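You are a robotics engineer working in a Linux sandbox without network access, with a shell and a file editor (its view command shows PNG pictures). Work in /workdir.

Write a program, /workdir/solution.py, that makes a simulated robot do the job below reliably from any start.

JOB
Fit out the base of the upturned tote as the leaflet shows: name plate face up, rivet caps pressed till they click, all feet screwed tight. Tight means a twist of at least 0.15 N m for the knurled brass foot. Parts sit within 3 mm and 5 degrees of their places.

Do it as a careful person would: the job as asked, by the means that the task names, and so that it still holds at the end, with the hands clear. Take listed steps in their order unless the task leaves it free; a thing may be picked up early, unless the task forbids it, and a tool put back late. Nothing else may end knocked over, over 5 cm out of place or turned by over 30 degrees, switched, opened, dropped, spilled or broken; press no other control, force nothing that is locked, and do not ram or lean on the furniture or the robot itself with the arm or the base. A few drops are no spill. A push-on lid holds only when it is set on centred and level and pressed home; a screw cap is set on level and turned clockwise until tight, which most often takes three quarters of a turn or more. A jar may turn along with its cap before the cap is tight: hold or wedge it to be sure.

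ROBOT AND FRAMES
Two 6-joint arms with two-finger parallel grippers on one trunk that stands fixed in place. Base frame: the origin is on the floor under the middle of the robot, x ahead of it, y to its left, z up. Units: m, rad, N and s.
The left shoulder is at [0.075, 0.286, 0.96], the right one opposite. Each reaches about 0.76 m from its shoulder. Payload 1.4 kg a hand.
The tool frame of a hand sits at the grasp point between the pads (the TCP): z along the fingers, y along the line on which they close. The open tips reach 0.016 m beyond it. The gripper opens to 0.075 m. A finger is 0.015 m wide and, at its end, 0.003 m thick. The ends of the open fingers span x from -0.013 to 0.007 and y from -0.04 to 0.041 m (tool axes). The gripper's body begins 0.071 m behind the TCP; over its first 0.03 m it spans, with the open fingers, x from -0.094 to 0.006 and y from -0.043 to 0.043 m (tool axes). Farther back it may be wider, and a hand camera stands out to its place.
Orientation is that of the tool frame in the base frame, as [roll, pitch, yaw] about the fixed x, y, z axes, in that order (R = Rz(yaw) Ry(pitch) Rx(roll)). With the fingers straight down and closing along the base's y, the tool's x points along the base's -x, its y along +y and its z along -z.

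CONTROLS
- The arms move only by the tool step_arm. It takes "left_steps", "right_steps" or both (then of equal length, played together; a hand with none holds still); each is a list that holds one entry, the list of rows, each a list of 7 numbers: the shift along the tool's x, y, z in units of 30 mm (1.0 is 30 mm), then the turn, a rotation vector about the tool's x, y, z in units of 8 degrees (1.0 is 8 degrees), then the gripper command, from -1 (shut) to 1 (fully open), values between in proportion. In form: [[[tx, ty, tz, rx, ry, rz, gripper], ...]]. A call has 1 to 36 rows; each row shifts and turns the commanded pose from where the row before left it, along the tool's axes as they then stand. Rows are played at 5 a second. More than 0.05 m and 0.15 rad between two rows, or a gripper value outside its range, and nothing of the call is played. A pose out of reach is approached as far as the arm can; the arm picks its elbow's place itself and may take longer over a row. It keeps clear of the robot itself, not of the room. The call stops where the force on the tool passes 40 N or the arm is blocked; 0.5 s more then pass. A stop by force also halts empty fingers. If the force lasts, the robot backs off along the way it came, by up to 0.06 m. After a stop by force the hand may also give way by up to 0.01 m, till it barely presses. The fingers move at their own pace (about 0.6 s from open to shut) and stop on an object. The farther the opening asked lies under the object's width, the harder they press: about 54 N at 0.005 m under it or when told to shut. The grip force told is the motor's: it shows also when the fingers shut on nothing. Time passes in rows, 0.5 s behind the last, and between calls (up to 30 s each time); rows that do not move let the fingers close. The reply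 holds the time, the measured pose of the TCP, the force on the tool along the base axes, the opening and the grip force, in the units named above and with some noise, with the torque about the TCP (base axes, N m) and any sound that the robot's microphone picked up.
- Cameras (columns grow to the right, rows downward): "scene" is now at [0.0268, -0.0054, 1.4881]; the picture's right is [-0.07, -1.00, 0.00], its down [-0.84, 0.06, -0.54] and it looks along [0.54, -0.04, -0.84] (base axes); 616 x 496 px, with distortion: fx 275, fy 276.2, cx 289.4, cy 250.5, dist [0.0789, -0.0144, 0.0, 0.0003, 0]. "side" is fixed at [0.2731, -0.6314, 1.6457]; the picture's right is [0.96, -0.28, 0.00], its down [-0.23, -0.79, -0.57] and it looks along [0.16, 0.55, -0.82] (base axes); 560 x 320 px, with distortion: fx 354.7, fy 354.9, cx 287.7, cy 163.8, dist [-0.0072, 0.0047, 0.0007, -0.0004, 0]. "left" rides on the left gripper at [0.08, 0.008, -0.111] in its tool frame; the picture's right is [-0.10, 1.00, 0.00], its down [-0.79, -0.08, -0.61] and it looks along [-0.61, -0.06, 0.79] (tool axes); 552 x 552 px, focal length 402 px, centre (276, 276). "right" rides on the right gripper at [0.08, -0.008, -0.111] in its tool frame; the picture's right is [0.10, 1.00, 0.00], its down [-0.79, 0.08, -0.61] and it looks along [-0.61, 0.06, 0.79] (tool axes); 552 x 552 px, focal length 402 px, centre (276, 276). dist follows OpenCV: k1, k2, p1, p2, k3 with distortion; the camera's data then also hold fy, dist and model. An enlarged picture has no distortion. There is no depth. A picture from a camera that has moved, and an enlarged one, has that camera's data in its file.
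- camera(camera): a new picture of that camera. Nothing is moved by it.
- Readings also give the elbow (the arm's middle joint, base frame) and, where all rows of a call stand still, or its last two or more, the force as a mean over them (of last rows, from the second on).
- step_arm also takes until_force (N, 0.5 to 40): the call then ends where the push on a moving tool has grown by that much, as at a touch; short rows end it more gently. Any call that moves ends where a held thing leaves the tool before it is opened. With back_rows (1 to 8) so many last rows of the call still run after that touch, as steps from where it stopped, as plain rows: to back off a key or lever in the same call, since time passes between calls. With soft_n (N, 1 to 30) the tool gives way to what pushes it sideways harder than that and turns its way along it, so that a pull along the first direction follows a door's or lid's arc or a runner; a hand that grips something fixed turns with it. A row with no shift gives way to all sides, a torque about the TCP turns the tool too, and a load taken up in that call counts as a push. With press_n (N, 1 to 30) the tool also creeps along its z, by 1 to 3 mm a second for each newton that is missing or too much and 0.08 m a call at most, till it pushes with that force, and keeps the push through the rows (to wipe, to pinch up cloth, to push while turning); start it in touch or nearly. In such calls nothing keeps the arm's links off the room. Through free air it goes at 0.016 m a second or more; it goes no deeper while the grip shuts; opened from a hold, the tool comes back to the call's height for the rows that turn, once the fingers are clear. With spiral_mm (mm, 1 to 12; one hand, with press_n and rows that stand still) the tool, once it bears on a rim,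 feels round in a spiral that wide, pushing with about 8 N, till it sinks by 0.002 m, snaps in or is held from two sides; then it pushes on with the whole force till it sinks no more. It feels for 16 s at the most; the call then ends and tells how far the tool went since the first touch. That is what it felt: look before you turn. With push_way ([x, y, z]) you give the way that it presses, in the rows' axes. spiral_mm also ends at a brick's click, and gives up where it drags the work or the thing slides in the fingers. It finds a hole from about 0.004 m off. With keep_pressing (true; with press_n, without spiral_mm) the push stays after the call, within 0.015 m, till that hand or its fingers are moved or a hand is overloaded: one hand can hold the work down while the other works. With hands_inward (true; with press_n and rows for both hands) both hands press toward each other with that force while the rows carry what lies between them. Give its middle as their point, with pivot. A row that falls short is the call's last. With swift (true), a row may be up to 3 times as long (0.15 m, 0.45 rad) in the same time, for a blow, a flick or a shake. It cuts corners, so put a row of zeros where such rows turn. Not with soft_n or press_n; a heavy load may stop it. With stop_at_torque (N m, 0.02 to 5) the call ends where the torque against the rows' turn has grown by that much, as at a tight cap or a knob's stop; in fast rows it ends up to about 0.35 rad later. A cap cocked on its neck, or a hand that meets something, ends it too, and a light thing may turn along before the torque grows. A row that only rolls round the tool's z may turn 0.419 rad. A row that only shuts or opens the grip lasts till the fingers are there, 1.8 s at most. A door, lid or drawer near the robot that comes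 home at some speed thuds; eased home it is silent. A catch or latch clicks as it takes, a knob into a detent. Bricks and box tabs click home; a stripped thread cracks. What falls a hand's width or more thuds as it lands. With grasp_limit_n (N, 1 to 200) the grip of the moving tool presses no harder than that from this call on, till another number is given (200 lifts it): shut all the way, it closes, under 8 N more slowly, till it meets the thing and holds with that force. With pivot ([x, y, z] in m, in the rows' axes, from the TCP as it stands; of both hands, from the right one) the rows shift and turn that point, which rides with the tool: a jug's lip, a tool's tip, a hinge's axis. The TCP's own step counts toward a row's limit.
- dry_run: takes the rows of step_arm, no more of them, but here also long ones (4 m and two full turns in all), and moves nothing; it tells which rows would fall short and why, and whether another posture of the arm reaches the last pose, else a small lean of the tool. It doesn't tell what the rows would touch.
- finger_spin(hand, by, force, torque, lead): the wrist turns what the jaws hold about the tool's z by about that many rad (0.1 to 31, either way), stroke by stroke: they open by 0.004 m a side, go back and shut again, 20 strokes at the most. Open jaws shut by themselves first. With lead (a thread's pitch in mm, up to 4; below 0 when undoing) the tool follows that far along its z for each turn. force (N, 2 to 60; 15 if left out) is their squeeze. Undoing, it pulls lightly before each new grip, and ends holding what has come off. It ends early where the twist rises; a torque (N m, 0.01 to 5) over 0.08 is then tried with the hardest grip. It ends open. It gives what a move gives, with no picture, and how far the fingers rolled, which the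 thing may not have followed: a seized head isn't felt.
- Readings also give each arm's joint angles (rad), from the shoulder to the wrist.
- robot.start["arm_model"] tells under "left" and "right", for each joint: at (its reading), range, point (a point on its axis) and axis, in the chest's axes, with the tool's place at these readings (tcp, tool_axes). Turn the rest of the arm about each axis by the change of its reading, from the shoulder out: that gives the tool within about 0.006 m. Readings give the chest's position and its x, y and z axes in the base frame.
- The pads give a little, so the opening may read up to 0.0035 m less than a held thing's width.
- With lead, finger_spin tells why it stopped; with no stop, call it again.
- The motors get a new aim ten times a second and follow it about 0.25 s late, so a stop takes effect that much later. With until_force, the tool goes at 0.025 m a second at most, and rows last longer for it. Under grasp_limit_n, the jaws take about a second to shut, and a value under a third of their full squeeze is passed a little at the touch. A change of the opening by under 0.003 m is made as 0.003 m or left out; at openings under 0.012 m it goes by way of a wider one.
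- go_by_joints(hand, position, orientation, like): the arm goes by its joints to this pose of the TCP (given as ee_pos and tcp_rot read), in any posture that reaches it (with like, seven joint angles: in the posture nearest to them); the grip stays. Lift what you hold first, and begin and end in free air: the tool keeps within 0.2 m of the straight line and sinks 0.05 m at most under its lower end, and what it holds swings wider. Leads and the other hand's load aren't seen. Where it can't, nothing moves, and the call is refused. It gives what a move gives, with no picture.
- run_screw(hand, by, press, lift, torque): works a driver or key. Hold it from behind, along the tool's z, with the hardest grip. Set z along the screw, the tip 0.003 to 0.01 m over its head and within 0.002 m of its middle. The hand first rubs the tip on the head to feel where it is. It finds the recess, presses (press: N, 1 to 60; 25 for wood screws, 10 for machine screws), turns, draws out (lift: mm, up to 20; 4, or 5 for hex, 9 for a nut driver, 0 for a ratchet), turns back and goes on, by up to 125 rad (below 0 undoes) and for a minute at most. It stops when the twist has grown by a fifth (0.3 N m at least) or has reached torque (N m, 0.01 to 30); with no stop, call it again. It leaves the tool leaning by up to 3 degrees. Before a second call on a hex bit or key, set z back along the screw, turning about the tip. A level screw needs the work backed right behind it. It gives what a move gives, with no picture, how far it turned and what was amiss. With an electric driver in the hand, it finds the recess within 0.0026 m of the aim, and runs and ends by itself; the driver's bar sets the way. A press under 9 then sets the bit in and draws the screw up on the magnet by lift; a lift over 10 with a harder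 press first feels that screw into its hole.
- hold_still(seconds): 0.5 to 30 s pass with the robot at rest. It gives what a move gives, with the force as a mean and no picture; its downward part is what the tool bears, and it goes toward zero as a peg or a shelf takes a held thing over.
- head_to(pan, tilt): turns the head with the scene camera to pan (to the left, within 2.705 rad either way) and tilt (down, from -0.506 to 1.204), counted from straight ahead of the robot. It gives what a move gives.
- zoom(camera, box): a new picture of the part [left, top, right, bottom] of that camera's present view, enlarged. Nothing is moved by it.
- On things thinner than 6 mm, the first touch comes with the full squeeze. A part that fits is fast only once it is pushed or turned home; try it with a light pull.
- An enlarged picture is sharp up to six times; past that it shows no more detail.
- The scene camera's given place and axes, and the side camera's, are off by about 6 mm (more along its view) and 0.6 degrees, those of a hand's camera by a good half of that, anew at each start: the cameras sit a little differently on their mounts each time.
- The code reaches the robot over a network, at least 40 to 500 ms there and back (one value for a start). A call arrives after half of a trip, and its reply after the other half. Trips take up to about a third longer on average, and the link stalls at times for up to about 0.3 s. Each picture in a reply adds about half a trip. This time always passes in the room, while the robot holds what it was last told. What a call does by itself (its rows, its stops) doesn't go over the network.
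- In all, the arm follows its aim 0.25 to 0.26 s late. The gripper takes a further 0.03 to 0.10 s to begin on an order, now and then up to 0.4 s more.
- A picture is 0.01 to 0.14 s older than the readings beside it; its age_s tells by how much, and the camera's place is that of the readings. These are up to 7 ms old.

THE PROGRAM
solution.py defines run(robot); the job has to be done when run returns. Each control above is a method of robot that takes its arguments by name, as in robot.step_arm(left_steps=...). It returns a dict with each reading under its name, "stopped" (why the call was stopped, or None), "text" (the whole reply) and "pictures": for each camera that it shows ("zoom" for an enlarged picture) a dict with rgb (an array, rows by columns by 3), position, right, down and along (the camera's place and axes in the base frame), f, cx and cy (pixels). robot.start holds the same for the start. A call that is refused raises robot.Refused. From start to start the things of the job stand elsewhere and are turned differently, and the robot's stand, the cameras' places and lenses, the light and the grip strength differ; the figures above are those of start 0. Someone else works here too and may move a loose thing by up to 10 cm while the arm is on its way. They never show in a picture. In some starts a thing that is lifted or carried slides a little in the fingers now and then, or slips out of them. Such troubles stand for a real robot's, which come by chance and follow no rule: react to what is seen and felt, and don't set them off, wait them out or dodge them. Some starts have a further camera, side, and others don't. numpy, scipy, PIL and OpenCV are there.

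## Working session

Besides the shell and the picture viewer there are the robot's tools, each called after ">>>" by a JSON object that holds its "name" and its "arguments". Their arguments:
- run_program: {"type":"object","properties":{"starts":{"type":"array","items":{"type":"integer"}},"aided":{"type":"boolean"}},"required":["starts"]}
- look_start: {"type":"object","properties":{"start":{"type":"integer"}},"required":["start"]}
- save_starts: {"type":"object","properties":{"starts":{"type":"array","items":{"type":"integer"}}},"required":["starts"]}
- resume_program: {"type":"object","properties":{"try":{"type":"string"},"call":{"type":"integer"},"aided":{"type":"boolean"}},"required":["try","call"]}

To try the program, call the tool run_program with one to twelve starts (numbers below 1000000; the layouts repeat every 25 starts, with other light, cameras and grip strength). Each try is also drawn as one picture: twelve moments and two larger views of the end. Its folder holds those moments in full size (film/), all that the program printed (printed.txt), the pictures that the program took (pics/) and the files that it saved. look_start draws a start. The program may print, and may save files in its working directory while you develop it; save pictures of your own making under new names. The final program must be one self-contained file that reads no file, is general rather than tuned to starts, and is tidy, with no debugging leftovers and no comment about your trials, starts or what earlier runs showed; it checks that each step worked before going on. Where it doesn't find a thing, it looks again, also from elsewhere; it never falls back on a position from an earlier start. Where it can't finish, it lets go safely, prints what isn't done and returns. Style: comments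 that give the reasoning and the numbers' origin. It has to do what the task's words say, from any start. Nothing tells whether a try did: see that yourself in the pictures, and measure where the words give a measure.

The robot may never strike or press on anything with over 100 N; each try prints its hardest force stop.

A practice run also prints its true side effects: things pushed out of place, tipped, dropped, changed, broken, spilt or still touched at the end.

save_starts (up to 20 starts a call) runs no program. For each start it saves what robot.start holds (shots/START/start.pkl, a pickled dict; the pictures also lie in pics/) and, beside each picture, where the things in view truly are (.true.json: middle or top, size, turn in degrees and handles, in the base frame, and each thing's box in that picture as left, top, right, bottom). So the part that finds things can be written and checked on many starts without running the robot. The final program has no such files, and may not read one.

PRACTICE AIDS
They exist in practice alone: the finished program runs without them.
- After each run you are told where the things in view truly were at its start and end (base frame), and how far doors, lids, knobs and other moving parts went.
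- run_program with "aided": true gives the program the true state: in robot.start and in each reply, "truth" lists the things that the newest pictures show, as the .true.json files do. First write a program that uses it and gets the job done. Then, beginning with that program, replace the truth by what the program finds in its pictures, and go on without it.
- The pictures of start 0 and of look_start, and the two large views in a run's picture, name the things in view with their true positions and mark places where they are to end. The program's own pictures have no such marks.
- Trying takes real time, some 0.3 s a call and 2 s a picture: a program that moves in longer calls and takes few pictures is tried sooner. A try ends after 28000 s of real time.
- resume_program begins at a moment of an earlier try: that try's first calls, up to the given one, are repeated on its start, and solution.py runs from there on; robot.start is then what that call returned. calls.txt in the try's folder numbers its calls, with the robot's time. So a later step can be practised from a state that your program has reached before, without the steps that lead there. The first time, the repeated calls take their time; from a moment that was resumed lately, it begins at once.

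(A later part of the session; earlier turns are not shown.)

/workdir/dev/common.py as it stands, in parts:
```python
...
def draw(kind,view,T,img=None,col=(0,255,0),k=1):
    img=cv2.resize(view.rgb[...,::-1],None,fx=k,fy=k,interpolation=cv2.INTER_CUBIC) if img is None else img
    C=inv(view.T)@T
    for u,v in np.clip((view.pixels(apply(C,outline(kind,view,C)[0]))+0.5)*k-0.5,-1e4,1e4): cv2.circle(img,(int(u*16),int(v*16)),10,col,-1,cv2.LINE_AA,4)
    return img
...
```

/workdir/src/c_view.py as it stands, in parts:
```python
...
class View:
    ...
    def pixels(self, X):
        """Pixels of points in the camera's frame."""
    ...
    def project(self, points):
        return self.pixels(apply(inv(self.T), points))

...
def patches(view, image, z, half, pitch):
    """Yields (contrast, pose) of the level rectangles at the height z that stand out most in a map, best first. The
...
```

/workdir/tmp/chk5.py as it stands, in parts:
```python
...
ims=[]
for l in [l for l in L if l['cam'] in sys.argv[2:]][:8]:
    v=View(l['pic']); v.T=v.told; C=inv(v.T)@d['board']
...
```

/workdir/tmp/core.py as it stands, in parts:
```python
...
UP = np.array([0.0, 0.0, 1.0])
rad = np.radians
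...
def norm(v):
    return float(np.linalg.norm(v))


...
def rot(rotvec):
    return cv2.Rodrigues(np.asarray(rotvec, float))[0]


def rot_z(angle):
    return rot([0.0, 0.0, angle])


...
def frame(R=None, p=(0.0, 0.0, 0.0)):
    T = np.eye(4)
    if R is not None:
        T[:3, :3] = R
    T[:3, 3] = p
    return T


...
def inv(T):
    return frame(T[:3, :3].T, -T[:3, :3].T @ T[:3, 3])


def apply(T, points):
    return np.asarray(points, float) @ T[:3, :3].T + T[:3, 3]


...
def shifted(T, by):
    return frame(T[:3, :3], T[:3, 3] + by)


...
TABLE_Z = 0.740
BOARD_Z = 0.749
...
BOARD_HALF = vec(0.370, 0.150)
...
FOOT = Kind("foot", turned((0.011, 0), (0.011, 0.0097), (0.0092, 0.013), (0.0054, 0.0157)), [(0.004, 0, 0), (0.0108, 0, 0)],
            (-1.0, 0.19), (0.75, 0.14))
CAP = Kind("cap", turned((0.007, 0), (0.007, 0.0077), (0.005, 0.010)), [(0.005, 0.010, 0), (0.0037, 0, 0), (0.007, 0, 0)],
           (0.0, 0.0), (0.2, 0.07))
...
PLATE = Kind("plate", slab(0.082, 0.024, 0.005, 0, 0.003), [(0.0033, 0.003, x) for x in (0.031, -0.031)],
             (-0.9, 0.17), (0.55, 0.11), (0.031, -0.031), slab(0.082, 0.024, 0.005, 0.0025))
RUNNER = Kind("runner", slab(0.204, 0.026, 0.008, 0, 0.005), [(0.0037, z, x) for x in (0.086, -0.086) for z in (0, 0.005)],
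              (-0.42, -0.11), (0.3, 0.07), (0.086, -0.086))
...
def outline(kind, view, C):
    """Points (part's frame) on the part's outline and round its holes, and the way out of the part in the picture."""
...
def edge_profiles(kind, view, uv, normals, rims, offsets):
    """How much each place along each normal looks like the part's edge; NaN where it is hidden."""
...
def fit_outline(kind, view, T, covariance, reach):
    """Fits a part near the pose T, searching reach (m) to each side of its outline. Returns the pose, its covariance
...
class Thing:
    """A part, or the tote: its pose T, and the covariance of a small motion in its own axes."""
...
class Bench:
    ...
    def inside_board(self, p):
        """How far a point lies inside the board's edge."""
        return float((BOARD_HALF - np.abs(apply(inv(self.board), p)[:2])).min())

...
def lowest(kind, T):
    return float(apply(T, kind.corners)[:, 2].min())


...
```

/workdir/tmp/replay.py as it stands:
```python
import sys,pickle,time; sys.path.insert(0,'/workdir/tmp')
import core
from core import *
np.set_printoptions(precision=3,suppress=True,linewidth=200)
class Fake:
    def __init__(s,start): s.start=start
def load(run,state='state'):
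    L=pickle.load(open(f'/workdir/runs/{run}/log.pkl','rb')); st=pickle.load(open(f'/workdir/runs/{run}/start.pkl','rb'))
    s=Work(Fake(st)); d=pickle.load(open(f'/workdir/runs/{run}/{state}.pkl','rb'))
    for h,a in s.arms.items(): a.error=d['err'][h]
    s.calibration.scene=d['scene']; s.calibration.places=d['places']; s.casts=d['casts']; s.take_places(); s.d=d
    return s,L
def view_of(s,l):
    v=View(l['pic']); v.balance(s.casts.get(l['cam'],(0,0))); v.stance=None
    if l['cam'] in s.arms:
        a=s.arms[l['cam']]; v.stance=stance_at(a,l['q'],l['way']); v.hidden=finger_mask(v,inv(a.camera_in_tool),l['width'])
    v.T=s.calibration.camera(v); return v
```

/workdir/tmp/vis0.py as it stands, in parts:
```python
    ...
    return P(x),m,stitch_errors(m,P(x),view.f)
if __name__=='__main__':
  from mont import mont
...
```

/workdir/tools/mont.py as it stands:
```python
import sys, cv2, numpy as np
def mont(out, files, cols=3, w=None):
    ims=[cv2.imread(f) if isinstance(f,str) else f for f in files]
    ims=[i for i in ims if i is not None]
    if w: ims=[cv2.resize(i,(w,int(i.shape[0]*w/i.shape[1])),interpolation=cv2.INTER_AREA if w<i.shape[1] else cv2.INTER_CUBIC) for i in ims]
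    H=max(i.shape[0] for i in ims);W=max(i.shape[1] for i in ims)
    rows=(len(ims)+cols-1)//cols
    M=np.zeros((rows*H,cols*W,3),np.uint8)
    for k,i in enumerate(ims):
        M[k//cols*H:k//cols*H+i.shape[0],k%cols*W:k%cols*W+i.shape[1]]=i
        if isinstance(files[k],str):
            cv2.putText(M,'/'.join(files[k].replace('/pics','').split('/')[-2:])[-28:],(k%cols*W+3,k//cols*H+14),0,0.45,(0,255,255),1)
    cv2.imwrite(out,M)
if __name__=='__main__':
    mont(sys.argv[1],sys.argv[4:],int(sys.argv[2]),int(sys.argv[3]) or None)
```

```bash
cd /workdir && cat > tmp/find2.py <<'E'
import sys; sys.path.insert(0,'/workdir/tmp')
from replay import *
MAPS={FOOT:lambda v:np.clip((v.yellow-0.04)/0.09,0,1),PLATE:lambda v:np.clip((v.yellow-0.04)/0.09,0,1),
      CAP:lambda v:cv2.morphologyEx(1/(1+((v.blue-0.03)/0.15)**4+(v.yellow/0.08)**4),cv2.MORPH_OPEN,np.ones((3,3))),RUNNER:lambda v:np.clip((-0.03-v.yellow)/0.06,0,1)}
def postures(kind,bench,p):
    inside=bench.inside_board(p); out=[]
    for floor in [BOARD_Z]*(inside>-0.008)+[TABLE_Z]*(inside<0.002):
        out+=[(0.08,np.eye(3),floor,0.004),(0.03,rot([np.pi,0,0]),floor,0.004)]
        out+=[(0,rot_z(yaw)@rot([0,rad(95),0]),floor,0.15) for yaw in rad(np.arange(0,360,30))]
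    if -0.02<inside<0.006:
        b=apply(inv(bench.board),p); i=int(np.argmin(BOARD_HALF-np.abs(b[:2]))); d=bench.board[:3,i]*np.sign(b[i])
        out.append((0.04,rot(np.cross(UP,d)*rad(33)),TABLE_Z,0.08))
    return out
def recognise(kind,view,bench,p):
    eye=view.T[:3,3]; res=[]
    for bonus,R,floor,tilt in postures(kind,bench,p):
        T=frame(R)@frame(p=(0,0,-kind.height/2)); z=floor-lowest(kind,T); T=shifted(T,eye+(p-eye)*(z-eye[2])/(p[2]-eye[2]))
        t=Thing(kind,T,0.003,0.0007,tilt,tilt); T,cov,share=fit_outline(kind,view,T,t.covariance,0.005)
        res.append((share+bonus,share,T))
    return sorted(res,key=lambda r:-r[0])
if __name__=='__main__':
  K={k.name:k for k in MAPS}
  for run in sys.argv[1:]:
    s,L=load(run); P=[(n,T) for n,T,c in s.d['loose']]
    tiles=[view_of(s,l) for l in [l for l in L if l['cam']=='scene'][-6:]]
    f=lambda res:' '.join(f"{r[1]:.2f}@{np.degrees(np.arccos(r[2][2,2])):.0f}" for r in res[:4])
    for l in L:
        if l.get('part') and l['part'][0] in ('foot','cap'):
            k=K[l['part'][0]]; T=l['part'][1]; p=apply(T,(0,0,k.height/2))+(0.001,-0.001,0); t0=time.time()
            r=recognise(k,view_of(s,l),s.bench,p); v=min(tiles,key=lambda v:norm(v.project(p)-(308,250))); r2=recognise(k,v,s.bench,p)
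            print(run,l['n'],k.name,'true %.0f'%np.degrees(np.arccos(T[2,2])),'| hand',f(r),((r[0][2]-T)[:3,3]*1000).round(1),'| scene',f(r2),((r2[0][2]-T)[:3,3]*1000).round(1),round(time.time()-t0,1))
    v=view_of(s,L[1])
    for k in (FOOT,CAP):
        for c,T in itertools.islice(patches(v,MAPS[k](v),BOARD_Z+k.height/2,k.half*0.7,0.0015),9):
            p=T[:3,3]; d=min([norm((T-Q)[:2,3]) for n,Q in P if n==k.name]+[9]); w=min(tiles,key=lambda v:norm(v.project(p)-(308,250)))
            if c>0.15: print('     ',k.name,round(c,2),'*' if d<0.015 else apply(inv(s.bench.board),p)[:2],f(recognise(k,w,s.bench,p)))
E
python3 tmp/find2.py 028_start0 028_start4 028_start5 028_start9
```

```text
028_start0 77 foot true 180 | hand 0.96@79 0.96@79 0.79@0 0.77@180 [ 4.3 -7.2 -3.5] | scene 0.82@180 0.77@0 0.71@95 0.71@97 [-2.   0.6 -0.1] 0.2
028_start0 80 foot true 0 | hand 0.98@0 0.84@180 0.86@100 0.79@102 [-2.3 -1.   0.8] | scene 0.92@0 0.77@82 0.71@93 0.68@180 [-1.2 -0.6 -0.2] 0.3
028_start0 83 foot true 32 | hand 0.98@32 0.94@89 0.79@0 0.81@89 [-5.  -0.9  1.4] | scene 0.94@26 0.75@90 0.73@87 0.73@86 [-2.4 -1.4  0.5] 0.3
028_start0 88 foot true 0 | hand 1.00@0 0.86@180 0.89@100 0.84@99 [0.7 1.6 0.9] | scene 0.81@0 0.73@85 0.69@87 0.69@94 [ 1.1 -1.4 -0.2] 0.2
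028_start0 91 cap true 0 | hand 0.97@0 0.96@89 0.91@99 0.88@180 [-0.2 -0.2  0.8] | scene 0.62@0 0.69@80 0.59@180 0.60@83 [ 1.1 -1.7  0.1] 0.3
028_start0 94 cap true 0 | hand 0.96@0 0.85@180 0.85@97 0.85@97 [-0.2 -2.5  1. ] | scene 0.62@0 0.67@84 0.65@97 0.61@94 [ 1.2 -3.6  0.1] 0.3
      foot 0.9 * 0.94@26 0.77@87 0.75@87 0.75@89
      foot 0.81 * 0.92@0 0.90@35 0.77@81 0.71@80
      foot 0.81 * 0.82@180 0.77@0 0.71@97 0.67@95
      foot 0.76 * 0.92@0 0.73@85 0.69@86 0.69@94
      foot 0.35 [-0.     0.287] 0.65@91 0.56@0 0.58@89 0.56@94
      foot 0.34 [-0.377 -0.25 ] 0.65@96 0.56@98 0.55@94 0.51@90
      foot 0.33 [-0.088  0.266] 0.65@94 0.56@0 0.60@94 0.60@92
      foot 0.3 [-0.038  0.064] 0.60@0 0.65@100 0.60@94 0.57@89
      foot 0.27 [0.048 0.085] 0.54@0 0.54@97 0.54@89 0.52@86
      cap 0.67 * 0.62@0 0.62@98 0.59@180 0.61@101
      cap 0.55 * 0.69@0 0.69@109 0.67@96 0.64@94
      cap 0.32 [0.065 0.02 ] 0.60@96 0.53@92 0.51@101 0.50@90
      cap 0.31 [-0.097  0.127] 0.73@90 0.52@101 0.48@180 0.42@0
      cap 0.28 [-0.06  -0.008] 0.60@87 0.60@97 0.60@95 0.56@84
      cap 0.25 [-0.072  0.022] 0.65@92 0.48@88 0.47@94 0.47@94
      cap 0.24 [ 0.378 -0.213] 0.75@100 0.67@100 0.61@98 0.58@102
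      cap 0.23 [-0.357 -0.249] 0.64@91 0.60@96 0.58@92 0.54@86
      cap 0.21 [-0.082  0.089] 0.58@93 0.56@100 0.54@92 0.47@94
028_start4 78 foot true 0 | hand 0.98@0 0.92@31 0.85@88 0.79@88 [ 1.   0.8 -0.1] | scene 0.96@0 0.71@87 0.71@87 0.71@93 [ 3.9  1.3 -0.1] 0.3
028_start4 82 foot true 0 | hand 0.91@103 0.88@82 0.77@0 0.81@93 [-9.6 -0.7 12.2] | scene 1.00@0 0.79@85 0.79@87 0.78@101 [-3.2 -1.4 -0.3] 0.2
028_start4 85 foot true 0 | hand 0.91@100 0.79@0 0.85@83 0.85@94 [-8.5 -0.3 12.1] | scene 1.00@0 0.78@104 0.77@84 0.67@88 [-1.9 -0.8 -0.2] 0.2
028_start4 88 cap true 0 | hand 0.86@0 0.85@98 0.81@79 0.80@102 [-3.5 -2.9  0.7] | scene 0.69@0 0.73@95 0.71@101 0.68@96 [-3.4 -2.6 -0. ] 0.3
      foot 0.82 * 0.83@0 0.77@84 0.77@104 0.75@91
      foot 0.82 * 1.00@0 0.81@85 0.81@84 0.78@101
      foot 0.74 * 0.96@0 0.71@87 0.71@87 0.65@79
      foot 0.59 [0.146 0.264] 0.54@88 0.40@83 0.39@99 0.38@100
      foot 0.58 [-0.066  0.277] 0.65@96 0.54@93 0.44@99 0.44@84
      foot 0.57 [-0.116  0.362] 0.55@94 0.35@0 0.40@98 0.38@93
      foot 0.55 * 0.56@97 0.44@0 0.49@110 0.45@95
      foot 0.49 [-0.029  0.262] 0.56@102 0.56@103 0.44@0 0.50@94
      foot 0.49 [-0.014  0.312] 0.62@94 0.62@92 0.50@0 0.47@98
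      cap 0.55 * 0.68@0 0.69@103 0.68@99 0.60@93
      cap 0.39 [ 0.213 -0.233] 0.62@105 0.54@92 0.52@92 0.48@94
      cap 0.33 [0.158 0.003] 0.58@92 0.56@93 0.56@92 0.56@87
      cap 0.24 [-0.378 -0.236] 0.69@105 0.44@0 0.52@97 0.51@99
      cap 0.17 [-0.132  0.235] 0.64@73 0.62@89 0.62@95 0.54@105
      cap 0.17 [-0.36   0.093] 0.43@0 0.49@102 0.46@100 0.43@107
      cap 0.16 [-0.008  0.252] 0.75@89 0.71@85 0.58@95 0.53@83
      cap 0.16 [-0.166  0.252] 0.62@91 0.60@94 0.58@89 0.49@0
028_start5 84 foot true 0 | hand 0.92@0 0.90@180 0.83@84 0.83@96 [ 1.7 -7.2  1. ] | scene 0.90@0 0.85@91 0.79@96 0.67@82 [-0.7  2.1 -0.2] 0.3
028_start5 89 foot true 31 | hand 0.79@29 0.77@91 0.75@83 0.75@96 [4.5 4.5 1.8] | scene 0.83@27 0.75@0 0.71@180 0.71@93 [1.  1.4 0.7] 0.3
028_start5 95 foot true 0 | hand 0.85@33 0.86@98 0.83@97 0.80@180 [ 3.5 -4.3 -3.1] | scene 0.90@0 0.92@34 0.73@180 0.71@85 [-1.2  1.1 -0.2] 0.3
028_start5 100 foot true 0 | hand 1.00@0 0.82@180 0.80@93 0.79@84 [ 1.3 -1.6  0.9] | scene 0.92@0 0.79@86 0.77@91 0.73@105 [-0.6 -1.2 -0.2] 0.2
028_start5 103 cap true 0 | hand 0.99@0 0.93@89 0.80@180 0.81@102 [ 0.9 -4.7  1. ] | scene 0.69@0 0.69@96 0.66@100 0.65@103 [-0.7 -2.   0. ] 0.3
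028_start5 106 cap true 0 | hand 0.97@0 0.88@89 0.85@100 0.83@94 [ 1.6 -3.8  1.2] | scene 0.74@0 0.76@80 0.76@95 0.72@92 [ 0.6 -2.3  0.1] 0.3
      foot 0.91 * 0.90@0 0.90@0 0.90@34 0.75@180
      foot 0.84 * 0.92@0 0.81@86 0.75@91 0.71@103
      foot 0.84 * 0.90@0 0.85@91 0.77@96 0.75@93
      foot 0.82 * 0.79@0 0.81@27 0.73@0 0.70@180
      foot 0.62 [-0.112  0.345] 0.58@95 0.54@97 0.52@100 0.48@85
      foot 0.57 [0.1   0.343] 0.54@91 0.43@91 0.33@0 0.33@98
      foot 0.49 [-0.031  0.313] 0.62@95 0.62@107 0.53@92 0.48@99
      foot 0.48 [-0.076  0.333] 0.44@0 0.48@101 0.47@99 0.46@94
      foot 0.44 [-0.064  0.385] 0.53@0 0.51@98 0.50@102 0.39@100
      cap 0.6 * 0.69@0 0.73@98 0.66@100 0.62@103
      cap 0.57 * 0.72@0 0.76@80 0.74@95 0.73@96
      cap 0.24 [-0.178  0.302] 0.56@88 0.46@0 0.50@97 0.44@99
      cap 0.21 [-0.411 -0.087] 0.75@68 0.67@85 0.65@97 0.43@0
      cap 0.19 [0.041 0.082] 0.49@88 0.44@180 0.36@0 0.44@100
      cap 0.19 [ 0.039 -0.026] 0.62@86 0.50@99 0.49@98 0.49@85
      cap 0.17 [-0.207  0.314] 0.53@0 0.56@98 0.54@98 0.48@96
      cap 0.16 [-0.45   0.108] 0.58@114 0.50@93 0.49@97 0.44@92
      cap 0.16 [-0.458  0.121] 0.54@97 0.46@0 0.50@90 0.49@94
028_start9 77 foot true 0 | hand 0.92@0 0.86@97 0.85@80 0.85@84 [4.7 1.4 0.7] | scene 0.98@0 0.83@83 0.77@180 0.75@85 [ 1.1  4.4 -0.1] 0.3
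028_start9 81 foot true 0 | hand 0.86@180 0.86@96 0.85@83 0.77@0 [-2.5 -0.2 15.9] | scene 0.98@0 0.77@102 0.75@84 0.73@102 [-1.3 -1.1 -0.3] 0.3
028_start9 84 foot true 0 | hand 0.98@0 0.91@101 0.88@96 0.83@180 [-2.2 -0.7 -0.1] | scene 0.36@180 0.38@94 0.29@89 0.27@96 [ 8.  -0.4 16. ] 0.3
028_start9 87 cap true 0 | hand 0.97@0 0.93@180 0.85@91 0.83@88 [-1.8 -2.6  0.9] | scene 0.74@0 0.64@96 0.60@180 0.60@84 [-1.7 -2.2 -0. ] 0.3
      foot 0.8 * 0.96@0 0.77@83 0.75@102 0.73@83
      foot 0.78 * 1.00@0 0.80@180 0.79@96 0.79@84
      foot 0.63 [-0.194  0.294] 0.55@89 0.50@97 0.48@85 0.46@100
      foot 0.59 [0.015 0.331] 0.54@92 0.35@86 0.31@102 0.31@98
      foot 0.46 [-0.156  0.289] 0.46@97 0.43@95 0.42@107 0.42@101
      foot 0.46 [-0.11   0.277] 0.58@93 0.48@90 0.38@0 0.44@92
      foot 0.41 [-0.152  0.344] 0.65@103 0.55@97 0.46@0 0.50@98
      foot 0.39 [ 0.308 -0.221] 0.69@78 0.54@89 0.50@95 0.43@180
      foot 0.32 [-0.086  0.312] 0.44@95 0.44@96 0.40@95 0.39@97
      cap 0.62 * 0.74@0 0.69@88 0.69@98 0.65@96
      cap 0.37 [ 0.225 -0.216] 0.68@106 0.56@92 0.47@96 0.44@95
      cap 0.26 [0.154 0.004] 0.58@93 0.56@95 0.48@180 0.42@0
      cap 0.18 [-0.179  0.294] 0.81@87 0.73@97 0.71@94 0.58@83
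      cap 0.15 [-0.097 -0.001] 0.67@88 0.58@90 0.56@92 0.39@0
      cap 0.15 [-0.363  0.094] 0.33@91 0.31@101 0.29@101 0.28@96
```

```bash
cd /workdir && cat > tmp/v1.py <<'E'
import sys; sys.path.insert(0,'/workdir/tmp'); sys.path.insert(0,'/workdir/tools')
from replay import *
from mont import mont
ims=[]
for run,ns in (('028_start0',(77,83,91,94)),('028_start4',(82,88)),('028_start5',(89,))):
    s,L=load(run)
    for l in L:
        if l.get('part') and l['n'] in ns:
            v=view_of(s,l); g=lambda a,lo,hi:cv2.cvtColor(np.uint8(np.clip((a-lo)/(hi-lo),0,1)*255),cv2.COLOR_GRAY2BGR)
            ims.append([im[130:420,130:420] for im in (v.rgb[...,::-1],g(v.blue,-1.2,0.4) if l['part'][0]=='foot' else g(v.blue,-0.3,0.4),g(v.yellow,-0.05,0.25))])
mont('tmp/a.png',[r[i] for i in range(3) for r in ims],7,210)
E
python3 tmp/v1.py
```

```text
(no output)
```

View /workdir/tmp/a.png

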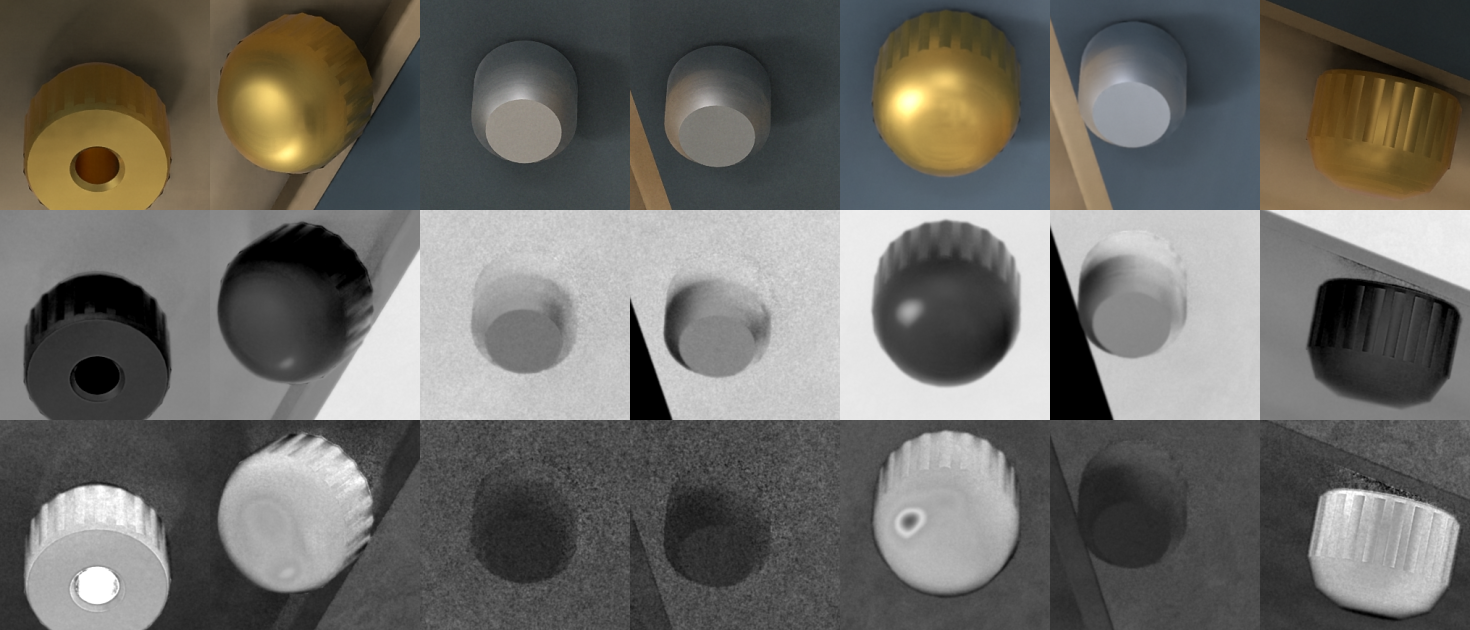

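```bash
cd /workdir && python3 - <<'E'
s=open('tmp/find2.py').read()
s=s.replace("def recognise(",'''def evidence(kind,view,T):
    C=inv(view.T)@T; points,normals,rims=outline(kind,view,C); px=max(0.7,0.0003*view.f/C[2,3])
    pr=edge_profiles(kind,view,view.pixels(apply(C,points)),normals,rims,px*np.arange(-4,4.1,0.5))
    sharp=pr[:,6:11].max(1)-np.maximum(pr[:,:4].mean(1),pr[:,-4:].mean(1))*1.3
    e=np.clip(sharp/TH,0,2)-1
    return np.nansum(e)/48
TH=float(sys.argv[1])
def recognise(''')
s=s.replace("t=Thing(kind,T,0.003,0.0007,tilt,tilt); T,cov,share=fit_outline(kind,view,T,t.covariance,0.005)","t=Thing(kind,T,0.004,0.0007,tilt,tilt); T,cov,share=fit_outline(kind,view,T,t.covariance,0.008); share=evidence(kind,view,T)")
s=s.replace("sys.argv[1:]","sys.argv[2:]").replace("for r in res[:4]","for r in res[:3]")
open('tmp/find2.py','w').write(s)
E
python3 tmp/find2.py 0.03 028_start0 028_start4 028_start5 028_start9 | awk '/^028/||/\*/{print;next}{split($NF,a,"@");print $1,$2,$(NF-2)}' | paste -sd'\n' | awk '/^028/||/\*/{print;next}{printf "[%s] ",$0}'
```

```text
028_start0 77 foot true 180 | hand 1.37@180 0.92@79 0.75@78 [ 2.2 -4.5  0.7] | scene 1.01@180 0.35@97 0.34@95 [-2.   0.6 -0.1] 0.3
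028_start0 80 foot true 0 | hand 1.00@0 0.62@101 0.57@84 [-2.3 -1.   0.8] | scene 0.18@0 0.19@79 0.12@82 [-1.2 -0.6 -0.2] 0.3
028_start0 83 foot true 32 | hand 0.96@33 0.57@81 0.56@82 [-5.  -0.9  1.5] | scene 0.75@26 0.34@87 0.22@0 [-2.4 -1.5  0.5] 0.3
028_start0 88 foot true 0 | hand 1.00@0 0.62@85 0.49@180 [0.7 1.7 0.8] | scene 0.67@0 0.41@85 0.32@86 [ 1.1 -1.4 -0.2] 0.3
028_start0 91 cap true 0 | hand 1.33@0 0.90@90 0.81@99 [-0.2 -0.2  0.8] | scene 0.05@0 -0.10@104 -0.13@98 [ 1.1 -1.7  0. ] 0.3
028_start0 94 cap true 0 | hand 1.33@0 0.97@180 0.85@100 [-0.2 -2.4  1. ] | scene 0.22@0 -0.08@97 -0.26@93 [ 1.2 -3.6  0.1] 0.3
      foot 0.9 * 0.74@26 0.32@86 0.23@0
      foot 0.81 * 0.54@35 0.18@0 0.13@80
      foot 0.81 * 1.01@180 0.38@94 0.33@95
      foot 0.76 * 0.74@0 0.40@85 0.39@84
[foot 0.35 -0.34@97] [foot 0.34 0.10@96] [foot 0.33 -0.40@92] [foot 0.3 -0.46@100] [foot 0.27 -0.49@0]       cap 0.67 * 0.05@0 -0.05@106 -0.14@85
      cap 0.55 * 0.21@0 -0.08@98 -0.26@93
[cap 0.32 -0.29@104] [cap 0.31 0.02@103] [cap 0.28 -0.32@85] [cap 0.25 0.06@87] [cap 0.24 0.02@101] [cap 0.23 -0.21@92] [cap 0.21 -0.36@107] 028_start4 78 foot true 0 | hand 1.00@0 0.55@89 0.43@84 [ 0.9  0.8 -0.1] | scene 0.96@0 0.65@86 0.59@86 [ 4.   1.3 -0.1] 0.3
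028_start4 82 foot true 0 | hand 0.75@0 0.81@82 0.62@103 [-0.5 -0.4  0.6] | scene 0.80@0 0.41@180 0.41@84 [-3.2 -1.4 -0.2] 0.3
028_start4 85 foot true 0 | hand 0.82@83 0.75@101 0.60@0 [ 1.3  0.1 11.7] | scene 0.75@0 0.48@85 0.45@85 [-1.9 -0.8 -0.2] 0.3
028_start4 88 cap true 0 | hand 1.16@0 0.75@89 0.74@79 [-3.6 -2.9  0.7] | scene 0.07@0 -0.18@88 -0.18@102 [-3.4 -2.6 -0. ] 0.3
      foot 0.82 * 0.67@0 0.49@84 0.45@83
      foot 0.82 * 0.79@0 0.45@83 0.44@85
      foot 0.74 * 0.95@0 0.66@87 0.56@87
[foot 0.59 -0.48@88] [foot 0.58 -0.10@93] [foot 0.57 -0.15@0]       foot 0.55 * -0.22@0 -0.36@95 -0.38@95
[foot 0.49 -0.12@93] [foot 0.49 -0.33@97]       cap 0.55 * 0.08@0 -0.18@101 -0.29@103
[cap 0.39 0.51@105] [cap 0.33 -0.44@92] [cap 0.24 0.32@105] [cap 0.17 -0.42@103] [cap 0.17 -0.53@0] [cap 0.16 -0.20@93] [cap 0.16 -0.08@89] 028_start5 84 foot true 0 | hand 0.93@0 0.68@84 0.64@84 [ 1.8 -7.3  0.9] | scene 0.60@0 0.34@81 0.34@81 [-0.7  2.2 -0.2] 0.3
028_start5 89 foot true 31 | hand 0.69@28 0.38@81 0.23@89 [4.9 4.4 1.5] | scene 0.73@27 0.54@0 0.58@92 [1.  1.4 0.7] 0.3
028_start5 95 foot true 0 | hand 0.09@28 0.03@0 -0.13@86 [ 0.3 -7.4 -2.8] | scene 0.59@34 0.43@0 0.20@94 [ 2.4 -0.5 -3.1] 0.3
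028_start5 100 foot true 0 | hand 1.00@0 0.64@180 0.62@84 [ 1.3 -1.6  1. ] | scene 0.64@0 0.40@91 0.37@86 [-0.6 -1.2 -0.2] 0.3
028_start5 103 cap true 0 | hand 1.15@0 0.80@180 0.75@89 [ 0.9 -4.7  1. ] | scene 0.20@0 0.06@100 -0.10@96 [-0.7 -2.   0. ] 0.3
028_start5 106 cap true 0 | hand 1.31@0 0.94@100 0.92@99 [ 1.6 -3.8  1.2] | scene 0.58@0 0.21@80 0.13@180 [ 0.6 -2.3  0.1] 0.3
      foot 0.91 * 0.57@34 0.49@0 0.43@0
      foot 0.84 * 0.64@0 0.38@91 0.37@85
      foot 0.84 * 0.60@0 0.37@91 0.32@80
      foot 0.82 * 0.74@27 0.54@0 0.58@180
[foot 0.62 -0.01@95] [foot 0.57 -0.50@100] [foot 0.49 -0.28@94] [foot 0.48 -0.36@0] [foot 0.44 -0.05@0]       cap 0.6 * 0.20@0 0.07@100 -0.08@98
      cap 0.57 * 0.58@0 0.17@80 0.12@180
[cap 0.24 -0.39@96] [cap 0.21 0.11@84] [cap 0.19 0.05@91] [cap 0.19 -0.01@94] [cap 0.17 -0.26@92] [cap 0.16 0.16@96] [cap 0.16 0.13@114] 028_start9 77 foot true 0 | hand 0.96@0 0.67@84 0.57@180 [4.7 1.4 0.7] | scene 0.93@0 0.72@180 0.70@84 [ 1.1  4.4 -0.1] 0.3
028_start9 81 foot true 0 | hand 0.83@0 0.68@83 0.63@180 [-2.1  3.4  0.6] | scene 0.77@0 0.42@84 0.40@86 [-1.3 -1.1 -0.3] 0.3
028_start9 84 foot true 0 | hand 0.31@0 0.34@86 0.28@180 [-2.2 -0.7 -0.1] | scene -0.52@91 -0.53@92 -0.57@97 [11.3  7.4 12. ] 0.3
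028_start9 87 cap true 0 | hand 1.33@0 0.83@180 0.82@90 [-1.9 -2.6  1. ] | scene 0.50@0 0.20@96 0.11@81 [-1.7 -2.2  0. ] 0.3
      foot 0.8 * 0.77@0 0.42@84 0.41@82
      foot 0.78 * 0.91@0 0.76@180 0.69@85
[foot 0.63 -0.17@88] [foot 0.59 -0.37@87] [foot 0.46 -0.49@101] [foot 0.46 -0.39@93] [foot 0.41 -0.07@99] [foot 0.39 -0.06@96] [foot 0.32 -0.09@95]       cap 0.62 * 0.49@0 0.20@96 0.06@91
[cap 0.37 0.44@106] [cap 0.26 -0.60@81] [cap 0.18 -0.18@89] [cap 0.15 -0.49@95] [cap 0.15 -0.33@0] 
```

```bash
cd /workdir && cat > tmp/v2.py <<'E'
import sys; sys.argv=[0,'0.03']; sys.path.insert(0,'/workdir/tmp'); sys.path.insert(0,'/workdir/tools')
from find2 import *
from mont import mont
exec(open('dev/common.py').read().split('class Dev')[0])
ims=[]
s,L=load('028_start4')
for l in L:
    if l.get('part') and l['n'] in (82,85):
        v=view_of(s,l); T=l['part'][1]; r=recognise(FOOT,v,s.bench,apply(T,(0,0,0.008)))
        up=[x for x in r if x[2][2,2]>0.99][0]
        ims+=[draw(FOOT,v,x[2],k=2)[250:850,250:850] for x in (up,r[0] if r[0] is not up else r[1])]
mont('tmp/a.png',ims,4,380)
E
python3 tmp/v2.py
```

```text
(no output)
```

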